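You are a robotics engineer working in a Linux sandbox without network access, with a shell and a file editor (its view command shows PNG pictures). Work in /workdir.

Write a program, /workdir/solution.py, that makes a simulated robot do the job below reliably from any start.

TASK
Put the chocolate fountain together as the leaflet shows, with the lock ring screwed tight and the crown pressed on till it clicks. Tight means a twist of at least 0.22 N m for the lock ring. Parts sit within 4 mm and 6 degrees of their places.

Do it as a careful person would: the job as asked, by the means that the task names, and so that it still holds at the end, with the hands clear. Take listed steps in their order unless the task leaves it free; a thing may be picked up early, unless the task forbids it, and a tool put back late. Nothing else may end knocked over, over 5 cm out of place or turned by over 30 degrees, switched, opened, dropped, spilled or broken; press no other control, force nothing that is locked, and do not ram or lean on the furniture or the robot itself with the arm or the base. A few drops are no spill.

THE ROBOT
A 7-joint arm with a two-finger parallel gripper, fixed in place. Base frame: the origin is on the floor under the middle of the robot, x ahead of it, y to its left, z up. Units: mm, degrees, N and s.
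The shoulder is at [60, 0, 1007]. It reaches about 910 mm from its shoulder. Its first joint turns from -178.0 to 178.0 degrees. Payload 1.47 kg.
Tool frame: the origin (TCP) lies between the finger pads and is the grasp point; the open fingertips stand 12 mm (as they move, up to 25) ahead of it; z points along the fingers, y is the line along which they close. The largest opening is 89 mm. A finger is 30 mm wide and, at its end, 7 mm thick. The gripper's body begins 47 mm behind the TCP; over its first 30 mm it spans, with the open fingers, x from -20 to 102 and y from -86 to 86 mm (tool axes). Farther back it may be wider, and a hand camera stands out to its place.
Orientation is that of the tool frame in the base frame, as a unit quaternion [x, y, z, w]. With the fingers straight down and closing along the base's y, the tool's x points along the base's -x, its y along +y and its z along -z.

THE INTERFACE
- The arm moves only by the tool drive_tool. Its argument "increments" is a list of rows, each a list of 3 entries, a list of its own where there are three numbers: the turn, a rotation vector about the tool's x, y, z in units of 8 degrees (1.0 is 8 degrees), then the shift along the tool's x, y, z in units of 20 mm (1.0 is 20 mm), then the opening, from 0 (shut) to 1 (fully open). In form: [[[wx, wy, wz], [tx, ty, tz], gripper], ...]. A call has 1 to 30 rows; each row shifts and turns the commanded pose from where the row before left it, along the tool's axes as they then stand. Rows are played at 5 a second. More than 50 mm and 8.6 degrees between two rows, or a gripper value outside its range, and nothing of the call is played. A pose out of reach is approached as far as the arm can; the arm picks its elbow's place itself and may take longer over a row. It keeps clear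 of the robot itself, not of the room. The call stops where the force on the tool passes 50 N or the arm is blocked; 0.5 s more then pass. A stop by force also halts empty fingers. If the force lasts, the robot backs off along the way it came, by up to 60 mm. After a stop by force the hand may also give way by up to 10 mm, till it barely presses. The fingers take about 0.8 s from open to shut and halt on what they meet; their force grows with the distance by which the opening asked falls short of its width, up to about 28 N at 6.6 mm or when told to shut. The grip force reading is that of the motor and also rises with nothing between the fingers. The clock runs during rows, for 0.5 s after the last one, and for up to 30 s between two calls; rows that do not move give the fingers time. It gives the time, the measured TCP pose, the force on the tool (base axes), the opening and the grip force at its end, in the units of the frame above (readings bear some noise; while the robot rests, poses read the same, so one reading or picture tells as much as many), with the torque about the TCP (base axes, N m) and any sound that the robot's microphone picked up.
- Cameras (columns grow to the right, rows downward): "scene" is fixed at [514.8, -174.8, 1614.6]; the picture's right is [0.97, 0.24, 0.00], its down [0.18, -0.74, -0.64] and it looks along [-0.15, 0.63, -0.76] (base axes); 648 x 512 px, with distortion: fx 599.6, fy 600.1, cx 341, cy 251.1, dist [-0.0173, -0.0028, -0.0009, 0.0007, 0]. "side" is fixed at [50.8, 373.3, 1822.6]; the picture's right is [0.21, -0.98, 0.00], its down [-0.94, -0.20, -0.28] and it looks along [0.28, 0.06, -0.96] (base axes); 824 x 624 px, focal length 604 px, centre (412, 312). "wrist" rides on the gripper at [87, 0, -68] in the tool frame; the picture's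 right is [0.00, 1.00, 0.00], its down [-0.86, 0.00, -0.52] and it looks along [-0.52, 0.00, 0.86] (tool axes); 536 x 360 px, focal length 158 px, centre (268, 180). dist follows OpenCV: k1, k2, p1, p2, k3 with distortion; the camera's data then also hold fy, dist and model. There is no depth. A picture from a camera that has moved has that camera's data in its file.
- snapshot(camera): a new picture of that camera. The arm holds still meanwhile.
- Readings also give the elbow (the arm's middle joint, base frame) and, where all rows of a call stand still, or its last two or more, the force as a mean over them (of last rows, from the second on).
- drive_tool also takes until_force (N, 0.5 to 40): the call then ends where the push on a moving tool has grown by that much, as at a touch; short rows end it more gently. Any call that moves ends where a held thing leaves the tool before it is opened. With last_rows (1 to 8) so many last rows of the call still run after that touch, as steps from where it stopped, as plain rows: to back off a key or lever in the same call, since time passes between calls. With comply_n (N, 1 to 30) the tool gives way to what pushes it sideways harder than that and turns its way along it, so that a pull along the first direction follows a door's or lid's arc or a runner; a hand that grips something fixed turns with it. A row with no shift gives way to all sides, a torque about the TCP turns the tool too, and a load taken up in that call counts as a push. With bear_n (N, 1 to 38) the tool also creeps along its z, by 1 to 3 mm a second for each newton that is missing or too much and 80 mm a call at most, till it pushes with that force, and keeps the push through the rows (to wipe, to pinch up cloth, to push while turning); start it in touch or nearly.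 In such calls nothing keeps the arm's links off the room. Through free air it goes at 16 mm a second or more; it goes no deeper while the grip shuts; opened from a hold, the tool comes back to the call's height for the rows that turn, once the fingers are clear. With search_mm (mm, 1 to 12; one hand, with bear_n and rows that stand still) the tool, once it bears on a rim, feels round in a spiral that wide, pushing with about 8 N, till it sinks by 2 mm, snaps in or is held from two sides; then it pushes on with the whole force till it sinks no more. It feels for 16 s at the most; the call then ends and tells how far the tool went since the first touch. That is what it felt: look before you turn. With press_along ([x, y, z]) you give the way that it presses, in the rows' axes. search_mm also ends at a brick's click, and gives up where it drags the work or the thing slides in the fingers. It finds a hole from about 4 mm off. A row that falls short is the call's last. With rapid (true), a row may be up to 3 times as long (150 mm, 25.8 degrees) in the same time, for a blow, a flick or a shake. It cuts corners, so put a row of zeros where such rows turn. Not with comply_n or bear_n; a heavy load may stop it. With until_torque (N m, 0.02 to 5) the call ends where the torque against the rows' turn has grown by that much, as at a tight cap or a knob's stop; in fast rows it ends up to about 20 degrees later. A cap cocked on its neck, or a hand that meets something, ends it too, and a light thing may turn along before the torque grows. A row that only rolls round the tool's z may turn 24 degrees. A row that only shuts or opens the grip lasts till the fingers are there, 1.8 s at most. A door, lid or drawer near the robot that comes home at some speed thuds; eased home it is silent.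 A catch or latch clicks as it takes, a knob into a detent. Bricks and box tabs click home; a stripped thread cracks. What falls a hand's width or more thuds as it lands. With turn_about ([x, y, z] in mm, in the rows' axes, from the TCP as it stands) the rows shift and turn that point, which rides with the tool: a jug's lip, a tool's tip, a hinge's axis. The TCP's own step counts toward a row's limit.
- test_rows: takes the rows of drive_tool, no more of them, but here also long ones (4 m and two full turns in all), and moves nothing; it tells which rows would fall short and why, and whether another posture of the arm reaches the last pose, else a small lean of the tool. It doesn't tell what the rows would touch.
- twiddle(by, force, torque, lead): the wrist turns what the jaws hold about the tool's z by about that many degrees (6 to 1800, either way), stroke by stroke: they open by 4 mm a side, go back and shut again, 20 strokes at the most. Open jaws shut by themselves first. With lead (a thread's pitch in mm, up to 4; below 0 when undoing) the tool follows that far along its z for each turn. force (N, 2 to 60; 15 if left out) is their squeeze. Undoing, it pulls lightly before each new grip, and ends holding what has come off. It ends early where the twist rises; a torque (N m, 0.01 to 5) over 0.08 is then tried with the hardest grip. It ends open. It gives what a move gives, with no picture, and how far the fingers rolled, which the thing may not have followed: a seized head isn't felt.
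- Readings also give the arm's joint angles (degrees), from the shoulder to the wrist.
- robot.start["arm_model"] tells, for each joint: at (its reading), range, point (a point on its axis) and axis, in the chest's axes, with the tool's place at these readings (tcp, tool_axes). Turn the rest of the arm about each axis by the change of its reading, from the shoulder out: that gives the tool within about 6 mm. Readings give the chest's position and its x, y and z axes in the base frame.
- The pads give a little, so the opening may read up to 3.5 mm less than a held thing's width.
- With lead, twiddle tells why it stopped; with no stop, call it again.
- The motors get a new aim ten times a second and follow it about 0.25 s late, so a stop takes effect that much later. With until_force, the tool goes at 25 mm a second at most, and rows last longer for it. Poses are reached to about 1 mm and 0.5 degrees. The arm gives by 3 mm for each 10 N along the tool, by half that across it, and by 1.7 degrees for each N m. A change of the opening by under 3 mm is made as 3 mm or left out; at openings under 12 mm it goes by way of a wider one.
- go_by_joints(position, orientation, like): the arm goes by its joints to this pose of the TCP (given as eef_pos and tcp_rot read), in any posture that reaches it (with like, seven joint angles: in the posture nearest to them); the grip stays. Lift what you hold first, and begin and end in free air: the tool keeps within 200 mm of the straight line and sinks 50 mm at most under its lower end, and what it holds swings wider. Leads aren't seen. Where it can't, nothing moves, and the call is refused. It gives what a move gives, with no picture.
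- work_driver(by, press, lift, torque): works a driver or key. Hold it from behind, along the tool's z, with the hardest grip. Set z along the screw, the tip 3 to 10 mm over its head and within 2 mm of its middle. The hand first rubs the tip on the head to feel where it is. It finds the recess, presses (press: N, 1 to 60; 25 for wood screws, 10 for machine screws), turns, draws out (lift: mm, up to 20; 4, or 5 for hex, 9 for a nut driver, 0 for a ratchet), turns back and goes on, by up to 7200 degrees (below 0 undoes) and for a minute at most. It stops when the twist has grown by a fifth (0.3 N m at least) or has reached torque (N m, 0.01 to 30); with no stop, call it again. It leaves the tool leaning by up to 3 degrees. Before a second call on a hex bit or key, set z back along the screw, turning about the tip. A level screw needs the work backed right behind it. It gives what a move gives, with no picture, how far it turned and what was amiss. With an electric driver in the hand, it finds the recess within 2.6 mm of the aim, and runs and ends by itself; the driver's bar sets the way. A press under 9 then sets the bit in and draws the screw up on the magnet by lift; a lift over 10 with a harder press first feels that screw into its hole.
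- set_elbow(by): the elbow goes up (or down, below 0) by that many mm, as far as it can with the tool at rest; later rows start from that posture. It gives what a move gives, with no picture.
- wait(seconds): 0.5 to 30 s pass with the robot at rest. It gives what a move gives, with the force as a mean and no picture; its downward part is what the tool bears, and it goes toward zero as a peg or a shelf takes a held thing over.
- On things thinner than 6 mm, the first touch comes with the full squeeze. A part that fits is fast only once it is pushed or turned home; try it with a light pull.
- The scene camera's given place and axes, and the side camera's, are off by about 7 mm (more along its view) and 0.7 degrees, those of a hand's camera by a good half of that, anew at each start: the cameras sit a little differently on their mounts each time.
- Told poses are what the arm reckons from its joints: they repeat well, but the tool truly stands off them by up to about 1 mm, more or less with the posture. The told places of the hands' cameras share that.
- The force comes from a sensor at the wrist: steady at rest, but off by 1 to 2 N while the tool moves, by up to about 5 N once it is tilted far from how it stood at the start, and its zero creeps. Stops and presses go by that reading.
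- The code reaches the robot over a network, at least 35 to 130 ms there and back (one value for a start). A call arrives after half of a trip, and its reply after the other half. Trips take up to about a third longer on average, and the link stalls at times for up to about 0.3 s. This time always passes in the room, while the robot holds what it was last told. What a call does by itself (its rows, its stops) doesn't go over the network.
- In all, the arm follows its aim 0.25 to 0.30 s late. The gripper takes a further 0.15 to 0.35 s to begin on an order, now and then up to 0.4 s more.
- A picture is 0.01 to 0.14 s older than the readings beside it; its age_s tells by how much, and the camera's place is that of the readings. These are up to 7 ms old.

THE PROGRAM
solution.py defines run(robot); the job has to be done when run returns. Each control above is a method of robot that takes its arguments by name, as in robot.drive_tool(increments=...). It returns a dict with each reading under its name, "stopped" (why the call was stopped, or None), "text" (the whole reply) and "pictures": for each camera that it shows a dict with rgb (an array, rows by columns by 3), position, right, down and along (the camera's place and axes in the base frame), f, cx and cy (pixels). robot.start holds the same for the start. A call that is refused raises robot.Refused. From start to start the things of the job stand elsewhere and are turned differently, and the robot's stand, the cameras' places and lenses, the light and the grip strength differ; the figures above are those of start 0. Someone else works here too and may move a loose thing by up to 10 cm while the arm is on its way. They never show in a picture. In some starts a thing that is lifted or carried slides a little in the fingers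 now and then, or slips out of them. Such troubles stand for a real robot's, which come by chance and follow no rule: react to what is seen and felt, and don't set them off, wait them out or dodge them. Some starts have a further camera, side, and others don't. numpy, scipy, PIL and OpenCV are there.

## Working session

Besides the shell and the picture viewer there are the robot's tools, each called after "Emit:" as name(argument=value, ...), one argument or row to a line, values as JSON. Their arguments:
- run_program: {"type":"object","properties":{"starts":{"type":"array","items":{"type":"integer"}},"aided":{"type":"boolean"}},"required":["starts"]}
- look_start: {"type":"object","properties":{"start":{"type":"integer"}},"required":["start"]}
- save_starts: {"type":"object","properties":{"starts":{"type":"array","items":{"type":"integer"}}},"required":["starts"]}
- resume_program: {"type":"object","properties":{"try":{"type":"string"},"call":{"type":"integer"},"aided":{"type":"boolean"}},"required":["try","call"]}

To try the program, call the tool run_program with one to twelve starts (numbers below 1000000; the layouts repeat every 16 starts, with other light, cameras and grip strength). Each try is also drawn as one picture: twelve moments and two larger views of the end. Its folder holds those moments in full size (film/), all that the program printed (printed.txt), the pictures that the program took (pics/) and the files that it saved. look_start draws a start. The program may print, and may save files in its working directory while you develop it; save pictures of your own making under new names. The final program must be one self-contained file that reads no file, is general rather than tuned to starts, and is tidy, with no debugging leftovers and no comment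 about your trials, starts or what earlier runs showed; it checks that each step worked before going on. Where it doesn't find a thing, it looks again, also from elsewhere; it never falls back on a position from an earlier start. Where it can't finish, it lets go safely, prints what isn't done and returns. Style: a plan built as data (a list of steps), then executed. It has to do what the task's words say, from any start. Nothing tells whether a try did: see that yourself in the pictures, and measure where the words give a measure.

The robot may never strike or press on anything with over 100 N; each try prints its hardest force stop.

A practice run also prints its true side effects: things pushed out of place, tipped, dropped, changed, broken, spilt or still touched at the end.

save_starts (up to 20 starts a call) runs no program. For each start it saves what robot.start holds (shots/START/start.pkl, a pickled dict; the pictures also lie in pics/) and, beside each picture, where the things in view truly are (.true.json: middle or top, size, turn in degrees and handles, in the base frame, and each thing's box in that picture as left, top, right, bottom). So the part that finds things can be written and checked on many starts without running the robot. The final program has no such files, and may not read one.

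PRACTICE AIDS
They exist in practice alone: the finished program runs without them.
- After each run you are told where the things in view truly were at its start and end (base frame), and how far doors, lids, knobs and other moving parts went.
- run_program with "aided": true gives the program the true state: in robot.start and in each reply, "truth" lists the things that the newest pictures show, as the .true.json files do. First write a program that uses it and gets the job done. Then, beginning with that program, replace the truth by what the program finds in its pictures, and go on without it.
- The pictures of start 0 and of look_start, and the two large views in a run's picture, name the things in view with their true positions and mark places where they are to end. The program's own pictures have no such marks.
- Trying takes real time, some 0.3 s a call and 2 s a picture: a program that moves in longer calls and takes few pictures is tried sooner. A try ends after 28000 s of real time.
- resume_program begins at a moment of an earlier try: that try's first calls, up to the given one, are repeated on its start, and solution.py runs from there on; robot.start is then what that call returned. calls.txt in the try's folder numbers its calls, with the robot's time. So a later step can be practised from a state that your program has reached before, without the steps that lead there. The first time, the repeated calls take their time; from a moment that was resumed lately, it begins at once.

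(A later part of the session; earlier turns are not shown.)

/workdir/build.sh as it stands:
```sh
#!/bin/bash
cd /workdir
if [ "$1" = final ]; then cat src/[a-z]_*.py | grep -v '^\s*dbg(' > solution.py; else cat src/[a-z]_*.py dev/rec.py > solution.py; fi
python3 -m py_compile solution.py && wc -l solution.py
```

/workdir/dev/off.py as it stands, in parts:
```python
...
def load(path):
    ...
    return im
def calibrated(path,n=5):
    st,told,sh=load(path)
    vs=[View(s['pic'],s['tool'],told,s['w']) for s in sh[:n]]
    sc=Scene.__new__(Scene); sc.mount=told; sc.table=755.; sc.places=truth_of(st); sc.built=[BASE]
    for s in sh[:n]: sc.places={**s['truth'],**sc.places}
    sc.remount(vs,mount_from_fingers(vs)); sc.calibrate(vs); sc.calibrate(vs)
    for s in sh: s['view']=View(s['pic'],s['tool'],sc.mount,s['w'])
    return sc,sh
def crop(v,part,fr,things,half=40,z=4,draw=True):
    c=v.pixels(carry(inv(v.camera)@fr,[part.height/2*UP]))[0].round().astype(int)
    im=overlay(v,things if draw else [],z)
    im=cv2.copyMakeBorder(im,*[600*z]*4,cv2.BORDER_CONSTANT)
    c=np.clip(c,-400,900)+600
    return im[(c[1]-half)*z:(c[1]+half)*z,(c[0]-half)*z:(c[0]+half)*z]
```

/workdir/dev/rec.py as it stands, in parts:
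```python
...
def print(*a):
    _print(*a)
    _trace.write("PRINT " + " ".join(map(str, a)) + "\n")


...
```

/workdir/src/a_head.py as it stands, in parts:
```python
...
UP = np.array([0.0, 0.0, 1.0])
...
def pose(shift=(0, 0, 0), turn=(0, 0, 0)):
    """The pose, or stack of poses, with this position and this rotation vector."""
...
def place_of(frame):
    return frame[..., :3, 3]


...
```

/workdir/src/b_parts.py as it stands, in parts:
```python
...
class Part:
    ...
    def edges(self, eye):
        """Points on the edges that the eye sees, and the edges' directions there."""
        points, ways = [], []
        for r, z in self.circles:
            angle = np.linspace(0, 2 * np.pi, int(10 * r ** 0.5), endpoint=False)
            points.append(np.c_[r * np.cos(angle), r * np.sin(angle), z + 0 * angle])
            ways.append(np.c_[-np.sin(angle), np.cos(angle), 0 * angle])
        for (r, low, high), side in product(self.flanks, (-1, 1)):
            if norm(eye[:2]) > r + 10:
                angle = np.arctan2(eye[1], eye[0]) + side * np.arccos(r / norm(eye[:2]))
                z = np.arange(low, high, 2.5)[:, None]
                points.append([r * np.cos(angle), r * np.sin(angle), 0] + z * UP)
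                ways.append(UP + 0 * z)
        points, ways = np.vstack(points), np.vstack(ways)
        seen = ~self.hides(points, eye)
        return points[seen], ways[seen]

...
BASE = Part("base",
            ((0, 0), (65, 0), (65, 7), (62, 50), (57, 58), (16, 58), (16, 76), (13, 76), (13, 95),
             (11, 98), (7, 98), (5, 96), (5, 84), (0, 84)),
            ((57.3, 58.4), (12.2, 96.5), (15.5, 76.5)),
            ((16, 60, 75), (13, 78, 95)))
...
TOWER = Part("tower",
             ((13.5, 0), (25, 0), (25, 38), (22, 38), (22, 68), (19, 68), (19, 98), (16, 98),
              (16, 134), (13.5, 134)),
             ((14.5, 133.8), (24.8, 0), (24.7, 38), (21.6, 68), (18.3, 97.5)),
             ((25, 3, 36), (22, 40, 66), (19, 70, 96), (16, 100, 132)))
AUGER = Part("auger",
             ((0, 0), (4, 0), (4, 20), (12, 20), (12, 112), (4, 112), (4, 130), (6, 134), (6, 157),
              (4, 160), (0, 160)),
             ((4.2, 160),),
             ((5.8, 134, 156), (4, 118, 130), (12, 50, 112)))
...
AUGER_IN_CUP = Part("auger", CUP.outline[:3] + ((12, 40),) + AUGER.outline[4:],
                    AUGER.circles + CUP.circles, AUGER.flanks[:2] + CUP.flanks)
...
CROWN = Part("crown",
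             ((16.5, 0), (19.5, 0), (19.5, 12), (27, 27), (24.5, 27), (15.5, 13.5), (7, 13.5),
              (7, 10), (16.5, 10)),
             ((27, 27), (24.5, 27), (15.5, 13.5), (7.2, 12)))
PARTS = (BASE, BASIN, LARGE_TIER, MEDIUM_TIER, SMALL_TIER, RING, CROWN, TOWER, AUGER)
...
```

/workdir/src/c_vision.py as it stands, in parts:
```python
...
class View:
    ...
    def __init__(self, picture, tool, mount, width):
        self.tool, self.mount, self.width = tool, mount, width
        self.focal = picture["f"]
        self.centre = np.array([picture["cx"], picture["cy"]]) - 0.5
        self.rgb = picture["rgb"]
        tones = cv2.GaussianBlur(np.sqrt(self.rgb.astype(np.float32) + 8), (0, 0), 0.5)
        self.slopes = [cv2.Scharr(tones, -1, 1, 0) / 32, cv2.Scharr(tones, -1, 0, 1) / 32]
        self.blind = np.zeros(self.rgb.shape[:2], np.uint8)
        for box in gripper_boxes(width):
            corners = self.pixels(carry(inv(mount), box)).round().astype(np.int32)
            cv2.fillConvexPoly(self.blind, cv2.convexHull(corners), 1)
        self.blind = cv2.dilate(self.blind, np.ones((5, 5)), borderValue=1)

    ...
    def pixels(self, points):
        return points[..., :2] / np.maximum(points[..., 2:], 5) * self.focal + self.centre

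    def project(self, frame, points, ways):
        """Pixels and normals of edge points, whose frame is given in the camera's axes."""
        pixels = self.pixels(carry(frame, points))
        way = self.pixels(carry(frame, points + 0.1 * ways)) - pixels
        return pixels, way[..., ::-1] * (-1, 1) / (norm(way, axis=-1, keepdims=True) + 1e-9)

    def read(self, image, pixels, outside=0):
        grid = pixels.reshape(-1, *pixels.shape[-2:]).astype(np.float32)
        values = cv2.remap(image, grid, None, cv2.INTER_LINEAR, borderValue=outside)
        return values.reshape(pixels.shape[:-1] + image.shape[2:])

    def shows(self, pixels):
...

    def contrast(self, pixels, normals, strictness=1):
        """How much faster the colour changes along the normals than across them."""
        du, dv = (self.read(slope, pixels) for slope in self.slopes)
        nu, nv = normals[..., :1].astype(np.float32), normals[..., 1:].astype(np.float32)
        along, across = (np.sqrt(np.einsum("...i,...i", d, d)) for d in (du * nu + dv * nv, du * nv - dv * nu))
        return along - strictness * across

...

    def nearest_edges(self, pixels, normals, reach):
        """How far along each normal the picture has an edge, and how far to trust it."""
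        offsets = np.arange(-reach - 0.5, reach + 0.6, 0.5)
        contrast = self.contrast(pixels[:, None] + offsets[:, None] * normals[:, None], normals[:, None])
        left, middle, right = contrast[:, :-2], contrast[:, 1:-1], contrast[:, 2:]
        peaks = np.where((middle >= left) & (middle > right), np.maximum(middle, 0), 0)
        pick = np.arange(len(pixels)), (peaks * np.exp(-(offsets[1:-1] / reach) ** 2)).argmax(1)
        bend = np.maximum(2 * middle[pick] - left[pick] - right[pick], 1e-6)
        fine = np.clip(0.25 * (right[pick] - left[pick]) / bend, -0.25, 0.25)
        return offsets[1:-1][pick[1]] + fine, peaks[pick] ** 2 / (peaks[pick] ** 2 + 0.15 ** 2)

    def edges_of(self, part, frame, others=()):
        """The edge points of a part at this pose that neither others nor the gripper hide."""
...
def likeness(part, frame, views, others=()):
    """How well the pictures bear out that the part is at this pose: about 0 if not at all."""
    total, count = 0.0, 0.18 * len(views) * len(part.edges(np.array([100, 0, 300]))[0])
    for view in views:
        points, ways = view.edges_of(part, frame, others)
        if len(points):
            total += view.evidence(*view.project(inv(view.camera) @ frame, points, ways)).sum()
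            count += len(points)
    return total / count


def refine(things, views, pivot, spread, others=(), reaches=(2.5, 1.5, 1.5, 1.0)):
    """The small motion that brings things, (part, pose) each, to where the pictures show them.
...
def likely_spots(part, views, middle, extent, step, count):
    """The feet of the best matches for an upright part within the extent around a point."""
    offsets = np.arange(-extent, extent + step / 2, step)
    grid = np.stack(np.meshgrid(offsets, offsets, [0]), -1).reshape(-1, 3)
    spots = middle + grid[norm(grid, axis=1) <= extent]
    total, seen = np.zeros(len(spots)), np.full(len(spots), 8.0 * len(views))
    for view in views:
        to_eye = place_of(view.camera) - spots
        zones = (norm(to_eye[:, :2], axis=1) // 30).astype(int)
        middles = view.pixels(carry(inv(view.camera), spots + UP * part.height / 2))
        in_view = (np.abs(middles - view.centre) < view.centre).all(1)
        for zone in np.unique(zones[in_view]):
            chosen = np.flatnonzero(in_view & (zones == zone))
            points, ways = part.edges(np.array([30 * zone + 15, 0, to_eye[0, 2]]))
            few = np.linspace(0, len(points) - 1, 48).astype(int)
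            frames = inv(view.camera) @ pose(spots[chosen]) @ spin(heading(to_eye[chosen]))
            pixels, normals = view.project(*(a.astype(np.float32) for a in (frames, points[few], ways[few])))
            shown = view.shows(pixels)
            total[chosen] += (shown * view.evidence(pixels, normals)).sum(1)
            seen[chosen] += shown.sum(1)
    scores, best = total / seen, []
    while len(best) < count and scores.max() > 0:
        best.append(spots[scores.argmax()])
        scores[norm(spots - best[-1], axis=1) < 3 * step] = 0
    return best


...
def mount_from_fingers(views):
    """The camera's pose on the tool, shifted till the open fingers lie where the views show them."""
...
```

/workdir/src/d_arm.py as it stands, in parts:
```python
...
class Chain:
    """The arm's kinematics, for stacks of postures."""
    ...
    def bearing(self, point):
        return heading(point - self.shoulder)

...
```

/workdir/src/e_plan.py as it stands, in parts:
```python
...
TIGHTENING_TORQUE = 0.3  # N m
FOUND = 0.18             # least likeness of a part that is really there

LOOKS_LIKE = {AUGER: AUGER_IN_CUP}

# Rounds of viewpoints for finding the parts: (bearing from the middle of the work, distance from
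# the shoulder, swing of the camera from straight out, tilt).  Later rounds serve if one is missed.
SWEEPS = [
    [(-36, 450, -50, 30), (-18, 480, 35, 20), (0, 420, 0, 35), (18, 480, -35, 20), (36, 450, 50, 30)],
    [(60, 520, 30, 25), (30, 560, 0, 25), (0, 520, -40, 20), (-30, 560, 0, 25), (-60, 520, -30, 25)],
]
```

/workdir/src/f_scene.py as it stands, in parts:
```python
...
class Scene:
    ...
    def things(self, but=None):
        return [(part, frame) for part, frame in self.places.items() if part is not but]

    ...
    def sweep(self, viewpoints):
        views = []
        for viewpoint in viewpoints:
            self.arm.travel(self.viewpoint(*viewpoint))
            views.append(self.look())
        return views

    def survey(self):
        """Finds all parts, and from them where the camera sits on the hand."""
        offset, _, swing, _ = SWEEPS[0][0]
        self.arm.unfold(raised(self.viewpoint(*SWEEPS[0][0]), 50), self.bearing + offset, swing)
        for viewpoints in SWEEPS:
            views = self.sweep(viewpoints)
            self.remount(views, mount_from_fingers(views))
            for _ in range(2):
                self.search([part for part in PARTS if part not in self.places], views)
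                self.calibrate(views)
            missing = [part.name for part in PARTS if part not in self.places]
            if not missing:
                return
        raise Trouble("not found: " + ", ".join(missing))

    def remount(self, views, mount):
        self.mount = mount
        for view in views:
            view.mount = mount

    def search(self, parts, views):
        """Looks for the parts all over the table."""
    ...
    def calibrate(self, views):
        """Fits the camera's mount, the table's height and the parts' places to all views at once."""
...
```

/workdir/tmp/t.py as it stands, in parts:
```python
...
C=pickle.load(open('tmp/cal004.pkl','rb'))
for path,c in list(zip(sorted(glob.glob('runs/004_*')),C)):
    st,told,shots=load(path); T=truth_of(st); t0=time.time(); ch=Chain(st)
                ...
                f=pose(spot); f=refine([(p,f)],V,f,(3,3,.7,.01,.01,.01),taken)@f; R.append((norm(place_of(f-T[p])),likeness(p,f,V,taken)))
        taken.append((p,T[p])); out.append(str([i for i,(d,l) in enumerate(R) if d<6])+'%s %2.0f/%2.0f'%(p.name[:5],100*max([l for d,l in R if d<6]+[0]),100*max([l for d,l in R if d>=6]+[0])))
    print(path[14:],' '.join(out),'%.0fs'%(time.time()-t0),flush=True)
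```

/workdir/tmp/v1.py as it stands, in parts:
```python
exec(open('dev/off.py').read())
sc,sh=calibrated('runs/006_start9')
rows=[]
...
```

View /workdir/tmp/a.png

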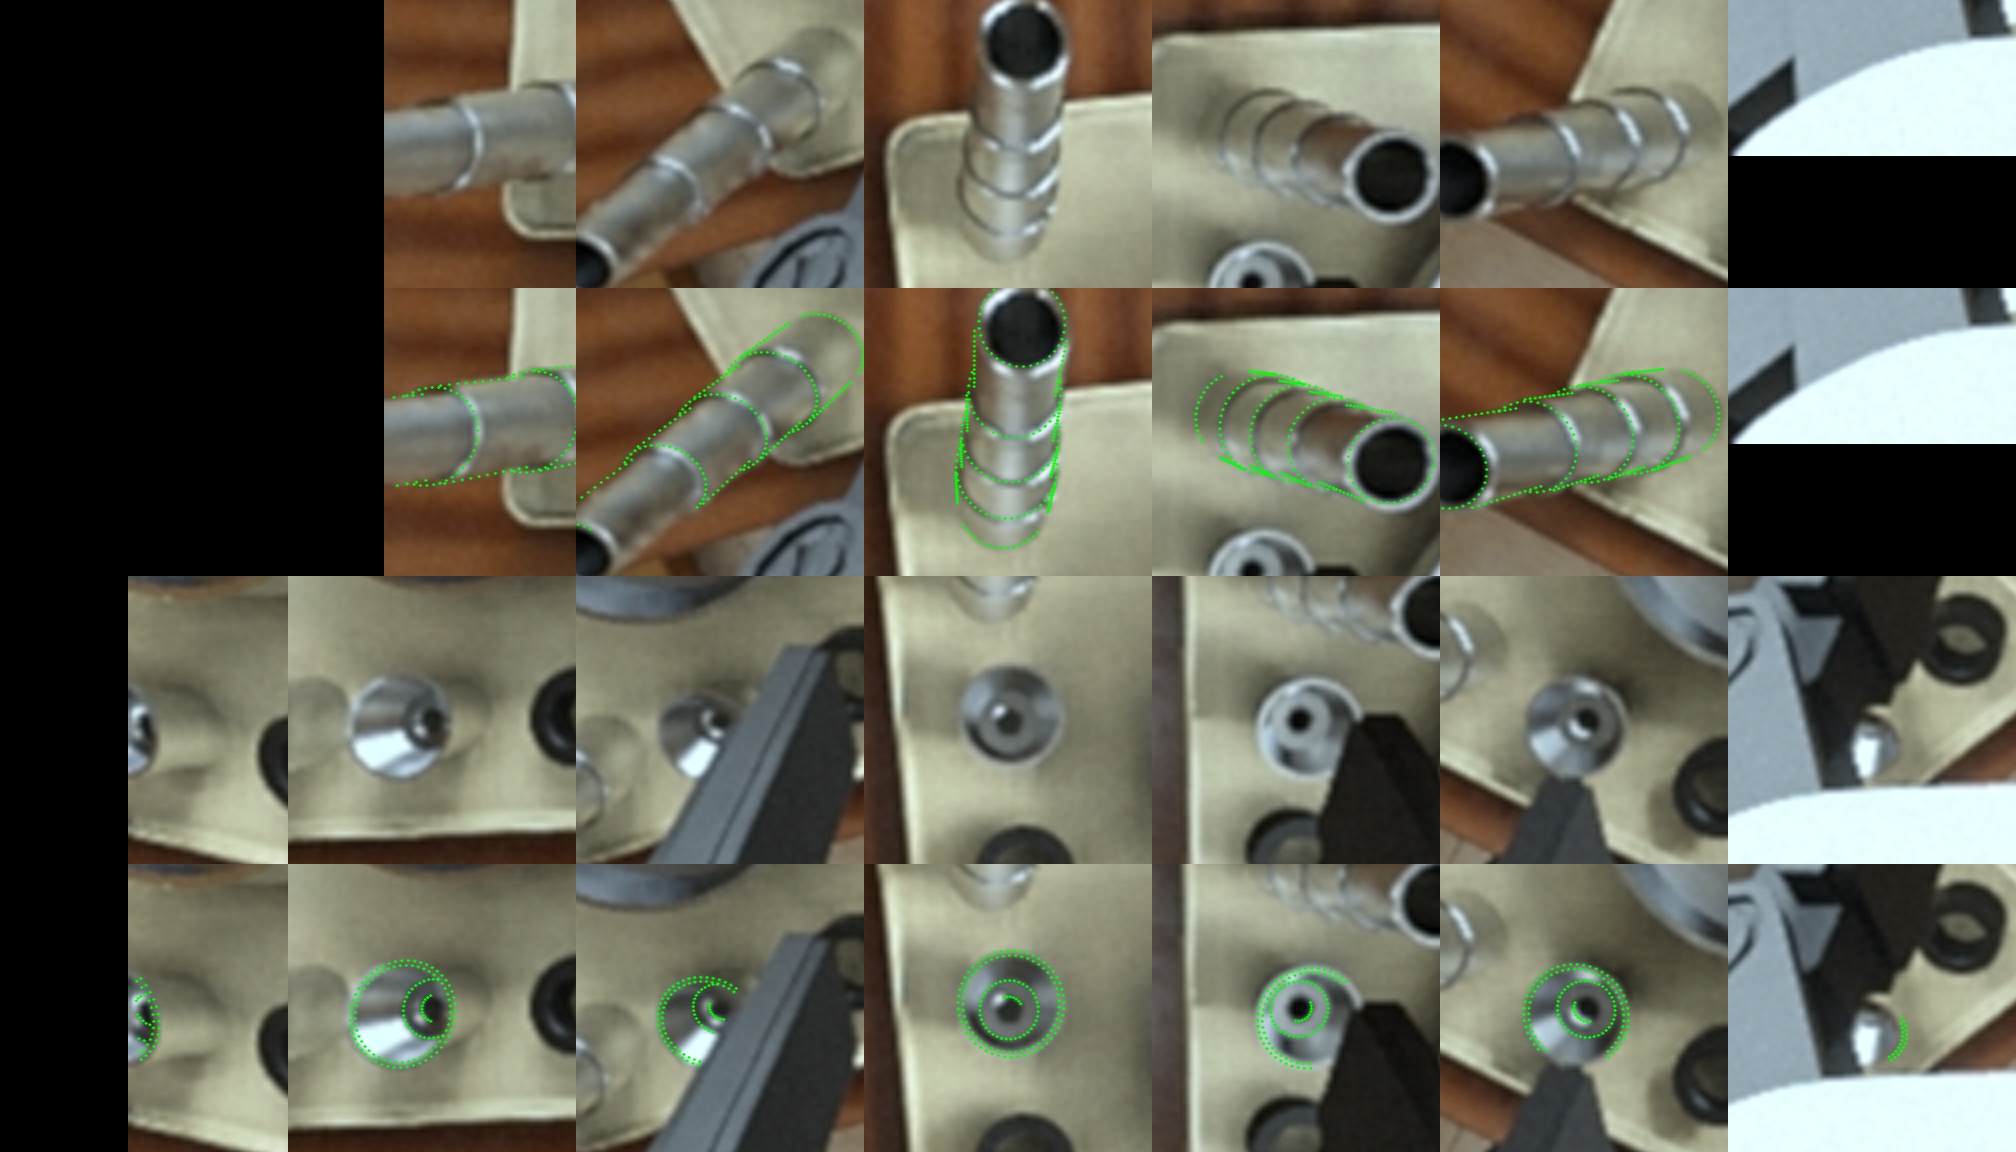

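```bash
cd /workdir; cat > dev/margins.py <<'E'
exec(open('dev/off.py').read())
import os
paths=sys.argv[1:] or sorted(glob.glob('runs/004_*'))+['runs/006_start9']
T=[];F=[]
for path in paths:
    sc,sh=calibrated(path)
    vs=[s['view'] for s in sh[:5]]
    tt=[];ff=[]
    for part in PARTS:
        if part not in sc.places: tt.append(np.nan); ff.append(np.nan); continue
        shape=LOOKS_LIKE.get(part,part); fr=sc.places[part]
        others=[(p,sc.places[p]) for p in PARTS[:PARTS.index(part)] if p in sc.places]
        mid=np.r_[sc.places[BASE][:2,3],fr[2,3]]
        t=f=0
        for spot in likely_spots(shape,vs,mid,650,3.5,15):
            if all(norm((spot - place_of(where))[:2]) > other.radius + shape.radius / 2 for other, where in others):
                g=pose(spot); g=refine([(shape,g)],vs,g,(3,3,.7,.01,.01,.01),others)@g
                l=likeness(shape,g,vs,others); d=norm(place_of(g-fr))
                if d<5: t=max(t,l)
                elif d>25: f=max(f,l)
        tt.append(t);ff.append(f)
    T.append(tt);F.append(ff)
    print(path[5:].ljust(14),' '.join('%2.0f/%2.0f'%(100*a,100*b) for a,b in zip(tt,ff)),flush=True)
print([p.name for p in PARTS]);print('min true',np.nanmin(T,0));print('max false',np.nanmax(F,0));print('min ratio',np.nanmin(np.array(T)/np.maximum(F,.01),0))
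E
time python3 dev/margins.py
```

```text
004_start0     36/ 6 45/ 5 39/15 34/15 39/10 52/13 35/10 22/10 43/12
004_start11    47/ 6 49/ 6 34/15 35/17 42/ 7 45/20 36/12 30/18 34/14
004_start12    37/ 9 46/ 6 34/15 38/15 44/ 9 46/14 38/13 29/ 7 39/ 9
004_start14    41/13 45/ 5 46/13 44/14 44/ 9 51/11 42/15 30/12 41/16
004_start15    36/ 6 47/ 5 39/13 38/12 41/ 8 49/10 35/ 9 28/ 8 35/11
004_start2     40/ 7 46/ 5 29/14 28/14 39/ 7 41/13 30/13 24/14 23/18
004_start3     43/14 48/ 5 41/15 41/16 44/13 50/20 34/11 30/12 38/12
004_start4     39/ 6 45/ 5 38/13 38/13 40/ 8 51/14 34/10 24/11 43/12
004_start5     42/ 9 49/ 7 40/17 39/15 45/14 54/23 44/14 30/15 41/15
004_start7     39/ 6 43/ 6 33/13 33/10 35/11 47/10 24/ 9 21/14 32/10
006_start9     42/ 9 42/ 4 46/12 44/20 47/10 41/10 23/13 14/12 27/13
['base', 'basin', 'large tier', 'medium tier', 'small tier', 'lock ring', 'crown', 'tower', 'auger']
min true [0.36 0.42 0.29 0.28 0.35 0.41 0.23 0.14 0.23]
max false [0.14 0.07 0.17 0.2  0.14 0.23 0.15 0.18 0.18]
min ratio [3.13 7.09 2.12 1.96 3.05 2.3  1.75 1.24 1.28]
real	4m8.295s
user	4m54.624s
sys	0m8.445s
```

```bash
cd /workdir; cp -r src tmp/src_v1; python3 - <<'E'
s=open('src/c_vision.py').read()
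s=s.replace('''        self.slopes = [cv2.Scharr(tones, -1, 1, 0) / 32, cv2.Scharr(tones, -1, 0, 1) / 32]
''','''        du, dv = cv2.Scharr(tones, -1, 1, 0) / 32, cv2.Scharr(tones, -1, 0, 1) / 32
        self.slopes = du, dv
        products = np.stack([(du * du).sum(2), (du * dv).sum(2), (dv * dv).sum(2)], 2)
        self.grain = cv2.GaussianBlur(products, (0, 0), 0.7)
''')
a=s.index("    def contrast("); b=s.index("    def nearest_edges")
s=s[:a]+'''    def contrast(self, pixels, normals):
        """How much faster the colour changes along the normals than across them."""
        du, dv = (self.read(slope, pixels) for slope in self.slopes)
        nu, nv = normals[..., :1], normals[..., 1:]
        return norm(du * nu + dv * nv, axis=-1) - norm(du * nv - dv * nu, axis=-1)

    def evidence(self, pixels, normals):
        """From -1 to 1 for each edge point: how clearly an edge or a thin line runs that way."""
        uu, uv, vv = np.moveaxis(self.read(self.grain, pixels), -1, 0)
        nu, nv = np.moveaxis(normals.astype(np.float32), -1, 0)
        along = np.abs(uu * nu * nu + 2 * uv * nu * nv + vv * nv * nv)
        contrast = np.sqrt(along) - 1.7 * np.sqrt(np.abs(uu + vv - along))
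        return contrast / (np.abs(contrast) + 0.6)

'''+s[b:]
open('src/c_vision.py','w').write(s)
s=open('src/b_parts.py').read()
s=s.replace("((14.5, 133.8), (24.8, 0), (24.7, 38), (21.6, 68), (18.3, 97.5)),\n             ((25, 3, 36), (22, 40, 66), (19, 70, 96), (16, 100, 132)))","((13.5, 134), (16, 134), (24.7, 38), (21.6, 68), (18.6, 98)),\n             ((25, 3, 36), (22, 40, 66), (19, 70, 96), (16, 100, 132)))")
s=s.replace("z = np.arange(low, high, 2.5)[:, None]","z = np.arange(low, high, 2.5 * norm(eye - high * UP) / norm(eye[:2]))[:, None]")
s=s.replace("(15.5, 13.5), (7.2, 12))","(15.5, 13.5), (7, 13.5))")
open('src/b_parts.py','w').write(s)
s=open('dev/off.py').read()
s=s.replace("    sc.remount(vs,mount_from_fingers(vs)); sc.calibrate(vs); sc.calibrate(vs)\n","""    cf='/workdir/tmp/cal_'+path.split('/')[-1]+'.pkl'
    try:
        sc.mount,pl,sc.table=pickle.load(open(cf,'rb')); sc.places={p:pl[p.name] for p in PARTS if p.name in pl}
    except FileNotFoundError:
        sc.remount(vs,mount_from_fingers(vs))
        if not sc.places:
            sc.arm=type('A',(),dict(chain=Chain(st))); sc.bearing=sc.arm.chain.bearing(place_of(sh[2]['tool'])); sc.search(PARTS,vs)
        sc.calibrate(vs); sc.calibrate(vs)
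        pickle.dump((sc.mount,{p.name:f for p,f in sc.places.items()},sc.table),open(cf,'wb'))
""")
s="import os; os.environ['OPENBLAS_NUM_THREADS']='1'; os.environ['OMP_NUM_THREADS']='1'\n"+s
open('dev/off.py','w').write(s)
E
time python3 dev/margins.py
```

```text
004_start0     36/ 7 46/ 6 38/18 34/19 38/14 52/15 33/ 8 24/10 39/10
004_start11    46/ 7 50/ 6 32/19 34/22 41/11 46/19 36/12 30/13 31/ 9
004_start12    41/10 46/ 7 31/20 37/20 44/12 47/19 38/12 33/ 7 32/12
004_start14    41/10 46/ 6 44/16 42/18 41/14 51/16 39/13 33/12 37/18
004_start15    37/ 6 47/ 6 38/17 38/20 41/11 49/ 9 31/ 6 31/ 7 33/ 9
004_start2     39/ 8 46/ 6 27/18 26/20 38/ 9 39/14 28/12 27/12 19/18
004_start3     46/15 50/ 6 40/16 39/19 42/16 49/21 33/10 31/12 37/11
004_start4     38/ 6 46/ 6 37/17 36/17 38/11 52/14 32/ 8 26/11 37/10
004_start5     43/10 50/ 9 40/21 38/23 45/16 54/24 42/11 31/ 9 38/11
004_start7     37/ 5 44/ 0 31/13 31/13 34/13 45/ 8 22/ 8 23/11 27/ 8
006_start9     43/ 8 43/ 6 44/17 44/22 45/13 38/12 16/13 15/11 25/10
['base', 'basin', 'large tier', 'medium tier', 'small tier', 'lock ring', 'crown', 'tower', 'auger']
min true [0.36 0.43 0.27 0.26 0.34 0.38 0.16 0.15 0.19]
max false [0.15 0.09 0.21 0.23 0.16 0.24 0.13 0.13 0.18]
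min ratio [3.15 5.66 1.51 1.32 2.55 2.3  1.23 1.36 1.07]
real	3m26.246s
user	3m25.619s
sys	0m5.942s
```

```bash
cd /workdir; cp tmp/src_v1/c_vision.py src/c_vision.py; grep -n "def track" src/c_vision.py; cat > dev/edges.py <<'E'
exec(open('dev/off.py').read())
import dataclasses
paths=sorted(glob.glob('runs/004_*'))+['runs/006_start9']
D=[calibrated(p) for p in paths]
def show(part,circles=(),flanks=()):
    shape=LOOKS_LIKE.get(part,part)
    for e in list(circles)+list(flanks):
        sp=dataclasses.replace(shape,circles=(e,) if len(e)==2 else ((0.5,-30),),flanks=(e,) if len(e)==3 else ())
        out=[];n=0
        for sc,sh in D:
            ev=[]
            for s in sh[:5]:
                v=s['view'];P,W=v.edges_of(sp,sc.places[part],sc.things(but=part)); k=P[:,2]>-20;P,W=P[k],W[k]
                if len(P): ev+=list(v.evidence(*v.project(inv(v.camera)@sc.places[part],P,W)))
            out.append(np.mean(ev) if ev else 0);n+=len(ev)
        print(part.name[:6],str(e).ljust(16),'%4d'%(n/len(D)),' '.join('%3.0f'%(100*o) for o in out),'| %3.0f'%(100*np.mean(out)))
if __name__=='__main__':
    show(TOWER,[(13,134),(13.5,134),(14,134),(16,134),(16.5,134),(24.8,0),(24.7,38),(22,38),(21.6,68),(19,68),(18.6,98),(16,98)],TOWER.flanks)
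    show(CROWN,[(27.5,27),(27,27),(24.5,27),(15.5,13.5),(14,14),(7,13.5),(6,13.5),(6,16),(6,19),(19.5,0)])
    show(AUGER,AUGER_IN_CUP.circles+((16,40),(13,40),(6,157)),AUGER_IN_CUP.flanks+((12,50,112),))
E
python3 dev/edges.py
```

```text
134:def track(part, frame, view, pivot, spread, others=()):
tower (13, 134)         115  54  47  48  59  40  50  42  41  57  45  41 |  48
tower (13.5, 134)       114  48  37  51  48  46  53  43  33  51  51  49 |  47
tower (14, 134)         118  45  44  55  46  51  58  49  39  48  57  55 |  50
tower (16, 134)         127  31  32  35  37  34  36  23  25  24  36  35 |  32
tower (16.5, 134)       127  31  37  27  38  17  25  16  28  26  24  23 |  27Traceback (most recent call last):
  File "/workdir/dev/edges.py", line 18, in <module>
    show(TOWER,[(13,134),(13.5,134),(14,134),(16,134),(16.5,134),(24.8,0),(24.7,38),(22,38),(21.6,68),(19,68),(18.6,98),(16,98)],TOWER.flanks)
    ~~~~^^^^^^^^^^^^^^^^^^^^^^^^^^^^^^^^^^^^^^^^^^^^^^^^^^^^^^^^^^^^^^^^^^^^^^^^^^^^^^^^^^^^^^^^^^^^^^^^^^^^^^^^^^^^^^^^^^^^^^^^^^^^^^^^^^^^^^
  File "/workdir/dev/edges.py", line 13, in show
    v=s['view'];P,W=v.edges_of(sp,sc.places[part],sc.things(but=part)); k=P[:,2]>-20;P,W=P[k],W[k]
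                    ~~~~~~~~~~^^^^^^^^^^^^^^^^^^^^^^^^^^^^^^^^^^^^^^^^
  File "sol", line 288, in edges_of
  File "sol", line 258, in shows
  File "sol", line 253, in read
ValueError: cannot reshape array of size 0 into shape (0,2)
```

```bash
cd /workdir; python3 - <<'E'
s=open('src/c_vision.py').read()
s=s.replace('''        grid = pixels.reshape(-1, *pixels.shape[-2:]).astype(np.float32)
        values = cv2.remap(image, grid, None, cv2.INTER_LINEAR, borderValue=outside)
        return values.reshape(pixels.shape[:-1] + image.shape[2:])
''','''        shape = pixels.shape[:-1] + image.shape[2:]
        if pixels.size == 0:
            return np.zeros(shape)
        grid = pixels.reshape(-1, *pixels.shape[-2:]).astype(np.float32)
        return cv2.remap(image, grid, None, cv2.INTER_LINEAR, borderValue=outside).reshape(shape)
''')
open('src/c_vision.py','w').write(s)
E
python3 dev/edges.py | tail -n +6
cat > tmp/v1.py <<'E'
exec(open('dev/off.py').read())
rows=[]
for p in ('runs/004_start2','runs/006_start9'):
  sc,sh=calibrated(p)
  part=AUGER;fr=sc.places[part]
  for d in (False,True):
    rows.append(np.hstack([crop(s['view'],part,fr,[(AUGER_IN_CUP,fr)],60,3,d) for s in sh[:4]]))
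cv2.imwrite('tmp/a.png',np.vstack(rows))
E
python3 tmp/v1.py
```

```text
tower (24.8, 0)          51  38  49  45  46  22  39  43  45  50  18  24 |  38
tower (24.7, 38)        101  11  33  23  43  29  25  35  16  32  11   8 |  24
tower (22, 38)           71  19  38  41  30  19  18  31  19  27   7  -1 |  22
tower (21.6, 68)         92  18   3  45  13  14   8  37  14   7  14  10 |  17
tower (19, 68)           65  15  15  51  35  21  16  30  35  22  17   4 |  24
tower (18.6, 98)         89  26  21  12  31  27   4  21  17  23   5  12 |  18
tower (16, 98)           62  15  11  33  27  25  14  21  13  17  12  -1 |  17
tower (25, 3, 36)        50  23  29  44  31  33  35  49  33  49  17  32 |  34
tower (22, 40, 66)       41  13  19  44  23  10  28  25   7  23  21  16 |  21
tower (19, 70, 96)       41  26  48  33  39  50  50  44  38  41  46  23 |  40
tower (16, 100, 132)     55  45  51  39  61  52  32  42  43  47  41  25 |  43
crown (27.5, 27)        186  53  41  46  56  54  39  48  49  57  37  25 |  46
crown (27, 27)          183  55  42  49  56  54  43  49  49  56  36  31 |  47
crown (24.5, 27)        177  54  52  58  59  47  45  58  52  60  37  35 |  51
crown (15.5, 13.5)      135  32  42  44  41  32  26  42  32  48  18  27 |  35
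crown (14, 14)          133  33  37  44  34  35  24  42  32  43  17  24 |  33
crown (7, 13.5)          97  29  49  53  28  17  41  21  27  42   9   9 |  30
crown (6, 13.5)          90  34  52  59  45  26  44  27  29  47  11  23 |  36
crown (6, 16)            90  12  39  33  17   6  33  12  11  30  -6 -14 |  16
crown (6, 19)            90   5  17  -5  -3  -4   4  13  -8  17  -1 -13 |   2
crown (19.5, 0)          47  40  30  34  51  37  26  44  31  47  36   3 |  35
auger (4.2, 160)         42  53  58  59  61  49  42  55  62  65  35  50 |  54
auger (16, 0)            45  72  69  72  74  70  51  76  74  76  66  47 |  68
auger (14.3, 40)         56  60  41  48  45  23  27  53  65  52  31  23 |  43
auger (16, 40)           65  34  25  28  37  16  18  24  47  29  17  -3 |  25
auger (13, 40)           50  44  33  35  17  41  23  42  44  39  35  28 |  35
auger (6, 157)           40   9  27   5  26  13  -2  12  35  17  18  15 |  16
auger (5.8, 134, 156)     0   0   0   0   0   0   0   0   0   0   0   0 |   0
auger (4, 118, 130)      13  38  68  60  51  30  40  31  18  38  24  31 |  39
auger (16, 3, 38)        38  63  32  51  49  65  26  41  63  59  43  29 |  47
auger (12, 50, 112)      71  10  14  13  23  18  15  12  17  25  19  39 |  19
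```

View /workdir/tmp/a.png

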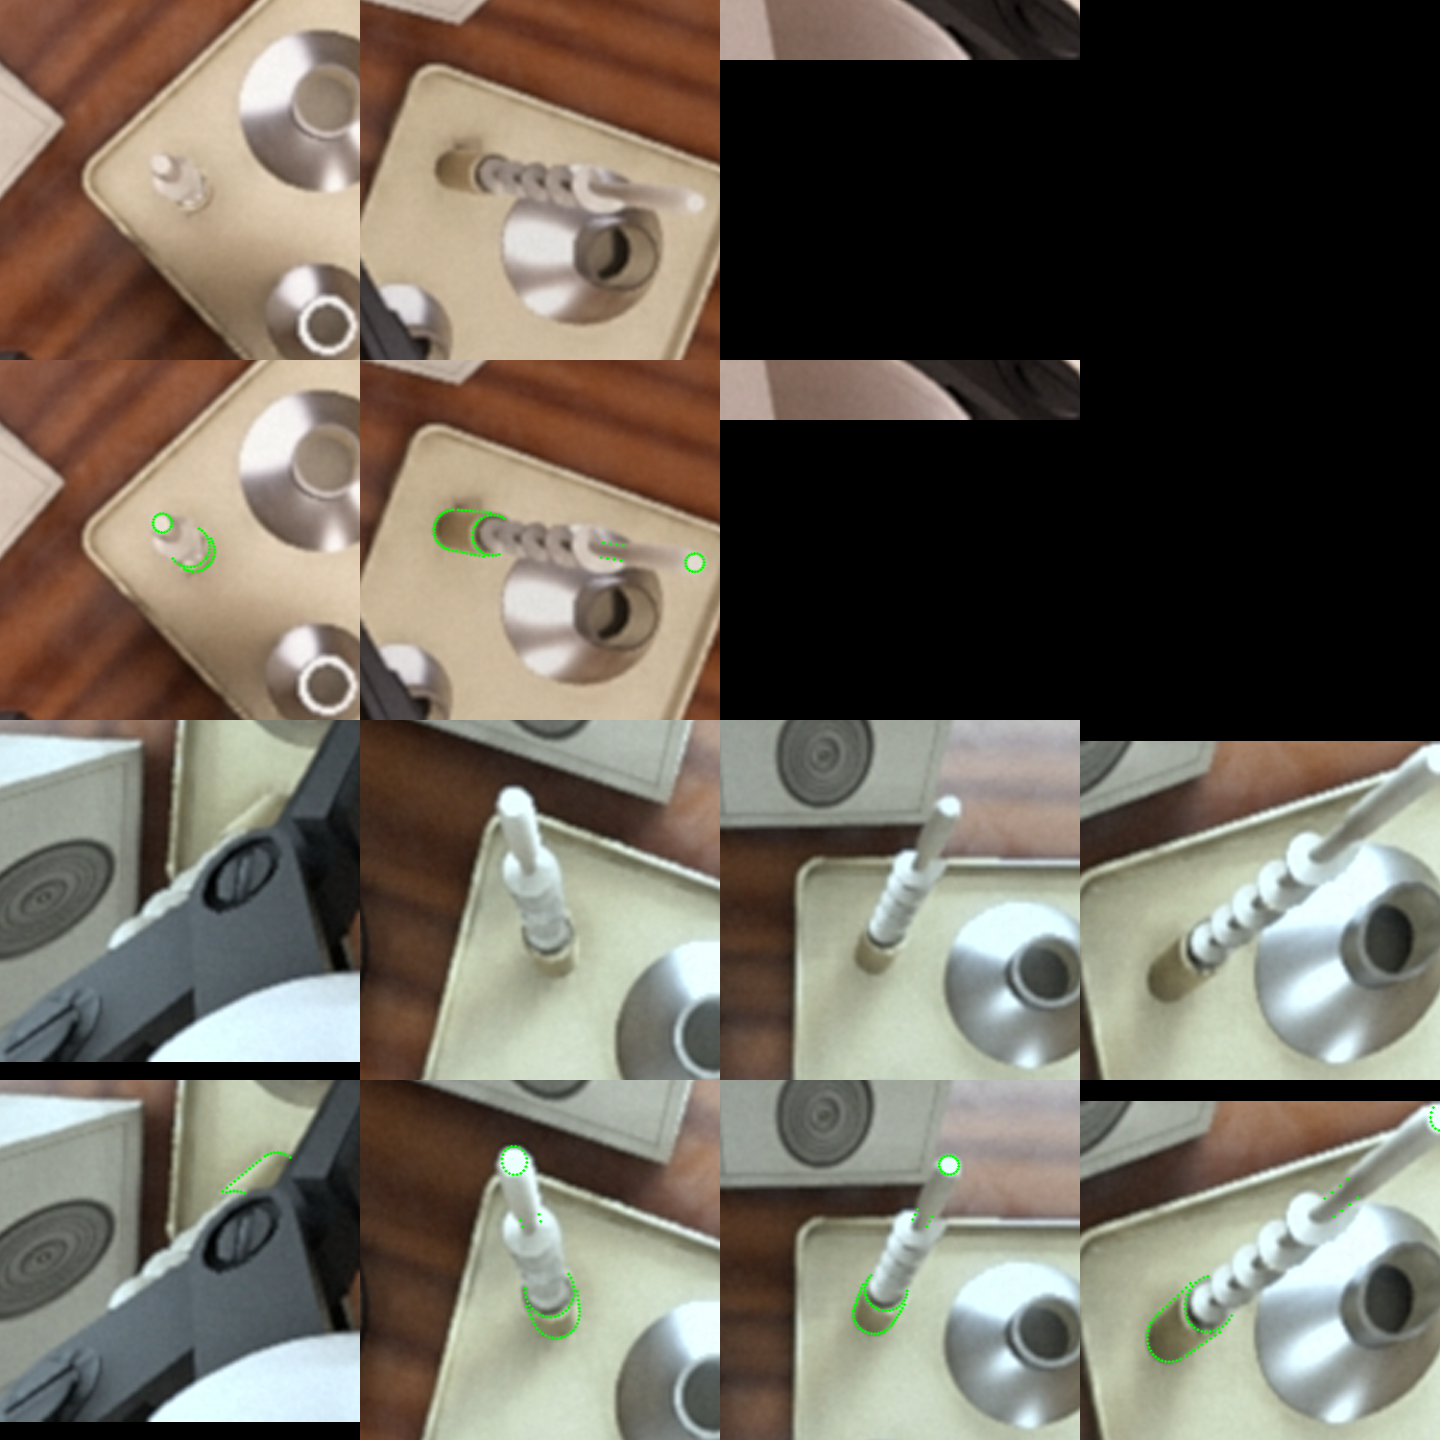

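```bash
cd /workdir; python3 - <<'E'
s=open('src/b_parts.py').read()
s=s.replace("(4, 130), (6, 134), (6, 157),","(4, 130), (5.8, 134), (5.8, 157),")
s=s.replace("((13.5, 134), (16, 134), (24.7, 38), (21.6, 68), (18.6, 98))","((13.7, 134), (16, 134), (25, 0), (24.8, 38))")
s=s.replace("(15.5, 13.5), (7, 13.5),\n              (7, 10), (16.5, 10))","(15.5, 13.5), (6.3, 13.5),\n              (6.3, 10), (16.5, 10))").replace("(15.5, 13.5), (7, 13.5)))","(15.5, 13.5), (6.3, 13.5), (19.5, 0)))")
open('src/b_parts.py','w').write(s)
s=open('dev/margins.py').read()
s=s.replace("    for part in PARTS:","    for part in SEL:").replace("T=[];F=[]","T=[];F=[];SEL=PARTS[int(os.environ.get('FROM',0)):]").replace("for p in PARTS]);","for p in SEL]);")
s=s.replace("for p in PARTS[:PARTS.index(part)] if p in sc.places]","for p in PARTS if p in sc.places and p is not part]")
open('dev/margins.py','w').write(s)
E
sed -n '/^CROWN/,/^PARTS/p' src/b_parts.py; time FROM=6 python3 dev/margins.py
```

```text
CROWN = Part("crown",
             ((16.5, 0), (19.5, 0), (19.5, 12), (27, 27), (24.5, 27), (15.5, 13.5), (6.3, 13.5),
              (6.3, 10), (16.5, 10)),
             ((27, 27), (24.5, 27), (15.5, 13.5), (6.3, 13.5), (19.5, 0)))
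PARTS = (BASE, BASIN, LARGE_TIER, MEDIUM_TIER, SMALL_TIER, RING, CROWN, TOWER, AUGER)
004_start0     37/ 9 23/10 45/11
004_start11    38/ 9 32/22 34/13
004_start12    40/12 32/ 8 37/13
004_start14    43/17 34/11 43/17
004_start15    35/ 8 28/12 34/10
004_start2     32/12 31/17 24/19
004_start3     37/10 30/12 41/11
004_start4     35/10 26/12 45/13
004_start5     44/11 32/10 42/13
004_start7     26/ 9 24/16 31/10
006_start9     22/ 9 17/15 29/12
['crown', 'tower', 'auger']
min true [0.22 0.17 0.24]
max false [0.17 0.22 0.19]
min ratio [2.31 1.1  1.31]
real	1m4.778s
user	1m7.688s
sys	0m1.253s
```

```bash
cd /workdir; python3 - <<'E'
s=open('src/c_vision.py').read()
s=s.replace("0.18 * len(views) * len(part.edges","0.1 * len(views) * len(part.edges")
s=s.replace("np.full(len(spots), 8.0 * len(views))","np.full(len(spots), 8.0 * len(views))")
open('src/c_vision.py','w').write(s)
s=open('src/e_plan.py').read()
a=s.index("# Rounds of viewpoints")
s=s[:a]+'''# Viewpoints for finding the parts: (bearing from the middle of the work, distance from the
# shoulder, swing of the camera from straight out, tilt).
SWEEP = [(-36, 450, -50, 30), (-55, 520, -30, 25), (-28, 560, 0, 25), (-18, 480, 35, 20), (0, 420, 0, 35),
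         (18, 480, -35, 20), (28, 560, 0, 25), (55, 520, 30, 25), (36, 450, 50, 30)]


'''
s=s.replace("FOUND = 0.18 ","FOUND = 0.15 ")
open('src/e_plan.py','w').write(s)
s=open('src/f_scene.py').read()
s=s.replace("SWEEPS[0][0]","SWEEP[0]").replace('''        for viewpoints in SWEEPS:
            views = self.sweep(viewpoints)
''','''        for aside in (0, 12, -12):
            views = self.sweep([(offset + aside, *rest) for offset, *rest in SWEEP])
''')
open('src/f_scene.py','w').write(s)
s=open('dev/off.py').read().replace("def calibrated(path,n=5):","def calibrated(path,n=None):\n    n=n or (5 if int(path.split('/')[-1][:3])<7 else 9)")
open('dev/off.py','w').write(s)
E
./build.sh
```

```text
1022 solution.py
```

Emit:
run_program(
  starts=[9],
  aided=true,
)

```text
start 9: the program ran to its end; ended at 85 s after 46 calls; force stops 0; side effects: fountain basin is still touched; picture: runs/007_start9/film.png
truly, at the start (base frame, mm): chocolate fountain base middle [378.0, 465.0, 804.0], turned 0.0 degrees; fountain basin middle [215.0, 632.0, 782.0], turned -157.0 degrees; fountain tower middle [17.0, 602.0, 828.0], turned -44.0 degrees; auger middle [539.0, 367.0, 841.0], turned -47.0 degrees; large fountain tier middle [601.0, 268.0, 777.0], turned -47.0 degrees; medium fountain tier middle [494.0, 154.0, 777.0], turned -47.0 degrees; small fountain tier middle [440.0, 267.0, 777.0], turned -47.0 degrees; lock ring middle [136.0, 489.0, 769.0], turned -44.0 degrees; fountain crown middle [76.0, 546.0, 774.0], turned -44.0 degrees; fountain tier tray middle [517.0, 244.0, 778.0], turned -47.0 degrees
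truly, at the end (base frame, mm): chocolate fountain base middle [378.0, 465.0, 804.0], turned 0.0 degrees; fountain basin middle [380.0, 467.0, 852.0], turned 158.0 degrees; fountain tower middle [17.0, 602.0, 828.0], turned -44.0 degrees; auger middle [539.0, 367.0, 841.0], turned -47.0 degrees; large fountain tier middle [601.0, 268.0, 777.0], turned -47.0 degrees; medium fountain tier middle [494.0, 154.0, 777.0], turned -47.0 degrees; small fountain tier middle [440.0, 267.0, 777.0], turned -47.0 degrees; lock ring middle [136.0, 489.0, 769.0], turned -44.0 degrees; fountain crown middle [76.0, 546.0, 774.0], turned -44.0 degrees; fountain tier tray middle [517.0, 244.0, 778.0], turned -47.0 degrees; chocolate fountain leaflet middle [565.0, 626.0, 888.0], turned -45.0 degrees; fountain basin tray middle [152.0, 625.0, 763.0], turned -44.0 degrees
Traceback (most recent call last):
  File "solution.py", line 1017, in run
    _run(_Recorder(robot))
    ~~~~^^^^^^^^^^^^^^^^^^
  File "solution.py", line 965, in run
    Fitter(arm, scene, step).execute()
    ~~~~~~~~~~~~~~~~~~~~~~~~~~~~~~~~^^
  File "solution.py", line 860, in execute
    getattr(self, self.step.finish)()
    ~~~~~~~~~~~~~~~~~~~~~~~~~~~~~~~^^
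  File "solution.py", line 943, in lower
    raise Trouble("caught")
<run_path>.Trouble: caught
```

```bash
cd /workdir; sed -i 's/"stopped in row/"stopped in row/' dev/rec.py; cat > t.sh <<'E'
#!/bin/bash
# t.sh run from to
d=$(ls -d runs/$1* | tail -1)
awk -v a=${2:-0} -v b=${3:-9999} '/^#/{n=substr($1,2)+0} n>=a&&n<=b' $d/trace.txt | sed -e 's/mean force.*\]//' -e 's/: the force on the tool changed by as much.*/ F/' -e "s/{'until_force': \([0-9.]*\)}/uf\1/" -e 's/  */ /g' -e 's/, /,/g' -e 's/\[ /[/g' | cut -c1-${W:-230}
E
chmod +x t.sh; ./t.sh 007 19
```

```text
#19 snap 
 > search base 0.41562474 [377.69 464.29 753.93]
 > search basin 0.45775792 [215.44 630.54 760. ]
 > search large tier 0.47818783 [601.16 266.07 760.23]
 > search medium tier 0.41808304 [493.87 152.93 760.89]
 > search small tier 0.45973048 [439.46 266.13 760.66]
 > search lock ring 0.4087256 [136.74 488.1 759.81]
 > search crown 0.29148588 [77.84 545.12 759.44]
 > search tower 0.23554626 [18.04 601.85 760.45]
 > search auger 0.31764406 [539.35 365.21 761.14]
 > calibrated [88.86 -6.05 -64.27] table 754.27
 > calibrated [88.87 -6.03 -64.28] table 754.25
 > route basin 1 125.0 100.0 2.5 [12. 3. 41. 140. 5. 22. -107.]
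#20 test every row is in reach 
#21 drive n10 t54.1 p[246.5,549.0,976.4] F[0.0,0.1,0.5] T[-0.01,0.01,0.0] w88.8 g0.0 
#22 drive n1 t55.6 p[247.0,548.6,975.8] F[-0.2,-0.6,0.7] T[0.06,-0.03,-0.02] w29.6 g0.1 
#23 snap 
 > again basin 0.49565256 [213.93 632.44 760.96]
#24 drive n9 uf6 t61.6 p[245.7,549.0,847.1] F[-0.4,-0.3,0.4] T[0.04,-0.05,-0.01] w29.6 g0.1 
#25 snap 
 > again basin 0.42508855 [214.29 632.23 760.83]
#26 drive n9 uf6 t64.2 p[246.7,547.8,806.9] F[-0.3,-0.5,0.2] T[0.08,-0.05,-0.02] w29.6 g0.1 
#27 drive n1 t65.0 p[247.0,548.6,806.9] F[-0.2,-0.2,0.2] T[0.03,-0.03,-0.01] w29.6 g0.0 
#28 snap 
 > again basin 0.3911054 [214.6 630.33 761.29]
#29 drive n1 t66.6 p[246.8,548.6,806.8] F[-0.3,-0.1,0.2] T[-0.03,-0.04,0.0] w6.0 g27.2 
 > grasp err [0.28 -1.78 -1.04] [-0.11 -0.05 -0.14] width 6.0
#30 drive n5 t68.2 p[247.4,548.2,851.8] F[-0.5,-0.2,-1.9] T[-0.12,-0.12,-0.02] w6.0 g28.0 
#31 snap {'basin': ([215.0,631.0],806.0,-157.0,0)}
 > hold [0.24 -1.28 0.38] [-0.08 -0.17 -0.04] 0.38009575 centre [214.83 630.3 826.83] foot [214.89 630.27 805.83] lean 0.19
#32 drive n10 t70.9 p[338.6,382.9,984.8] F[-0.8,-0.4,-1.7] T[-0.1,-0.04,-0.02] w6.0 g27.6 
#33 drive n13 uf5 t74.1 p[342.3,385.3,924.1] F[-0.4,-0.2,-1.6] T[-0.13,0.02,-0.01] w6.0 g27.3 
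#34 snap {'basin': ([378.0,466.0],878.0,158.0,0)}
 > hold [-0.16 -0.14 0.88] [-0.19 0.01 0.02] 0.50962627 centre [378.07 466.29 898.76] foot [378.16 466.33 877.76] lean 0.27
 > fountain [378.41 465.74 754.43] base [378.45 465.74 754.43] [0.26]
 > offset [0.3 -0.59 -0. ] gap 65.33
#35 drive n1 t75.0 p[343.3,384.4,923.0] F[-0.3,-0.3,-1.5] T[-0.12,0.04,0.0] w6.0 g27.8 
 > offset [-0.56 0.46 -0. ] lean 0.12
#36 drive n1 t75.8 p[342.1,385.0,922.0] F[-0.2,-0.3,-1.0] T[-0.12,0.06,0.0] w6.0 g27.3 
 > offset [0.64 -0.14 -0. ] lean 0.12
#37 drive n1 t76.6 p[342.8,385.6,921.2] F[-0.4,-0.4,-1.7] T[-0.08,0.02,-0.01] w6.0 g27.7 
 > offset [-0.19 -0.8 -0. ] lean 0.22
#38 drive n1 t77.3 p[341.9,384.3,919.7] F[-0.6,0.0,-1.3] T[-0.15,0.0,-0.01] w6.0 g27.5 
#39 drive n7 uf5 t79.3 p[343.5,384.9,889.4] F[-0.4,0.4,-1.5] T[-0.21,0.01,-0.01] w6.0 g26.8 
#40 snap {'basin': ([379.0,466.0],842.0,158.0,1)}
 > hold [-0.18 -0.01 0.07] [0. 0.11 0.02] 0.3813618 centre [379.1 465.82 863.5 ] foot [378.97 465.84 842.5 ] lean 0.35
 > fountain [379.2 466.88 754.95] base [379.42 467.05 754.98] [0.14]
 > offset [0.45 1.21 -0. ] gap 29.52
#41 drive n1 t80.2 p[342.8,386.2,889.3] F[-0.5,0.0,-1.8] T[-0.14,0.0,-0.01] w6.0 g27.7 
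 > offset [0.77 -0.01 -0. ] lean 0.24
#42 drive n1 t81.0 p[344.7,386.3,888.4] F[-0.4,0.1,-1.4] T[-0.16,0.03,-0.01] w6.0 g28.5 
 > offset [-1.18 -0.2 -0. ] lean 0.25
#43 drive n1 t81.8 p[342.5,385.4,886.8] F[-0.5,-0.5,-1.5] T[-0.09,0.02,0.0] w6.0 g28.0 
 > offset [1. 0.83 -0. ] lean 0.11
#44 drive n1 t82.6 p[344.8,386.5,886.7] F[-0.3,0.1,-1.8] T[-0.16,0.02,-0.01] w6.0 g27.8 
#45 drive n20 uf5 t85.0 p[343.9,386.2,876.4] F[-1.1,-0.5,-0.6] T[-0.17,0.04,0.02] w6.0 g27.9 stopped in row 10 F
 > sunk 16.65 [-0.22 -0.04 -0. ]
#46 snap {'basin': ([380.0,467.0],830.0,158.0,0)}
 > hold [0.03 0.14 0.12] [-0.36 0.1 -0. ] 0.4449038 centre [379.62 467.38 851.08] foot [379.68 467.48 830.09] lean 0.33
PRINT Traceback (most recent call last):
 File "solution.py",line 1017,in run
 _run(_Recorder(robot))
 ~~~~^^^^^^^^^^^^^^^^^^
 File "solution.py",line 965,in run
 Fitter(arm,scene,step).execute()
 ~~~~~~~~~~~~~~~~~~~~~~~~~~~~~~~~^^
 File "solution.py",line 860,in execute
 getattr(self,self.step.finish)()
 ~~~~~~~~~~~~~~~~~~~~~~~~~~~~~~~^^
 File "solution.py",line 943,in lower
 raise Trouble("caught")
<run_path>.Trouble: caught
```

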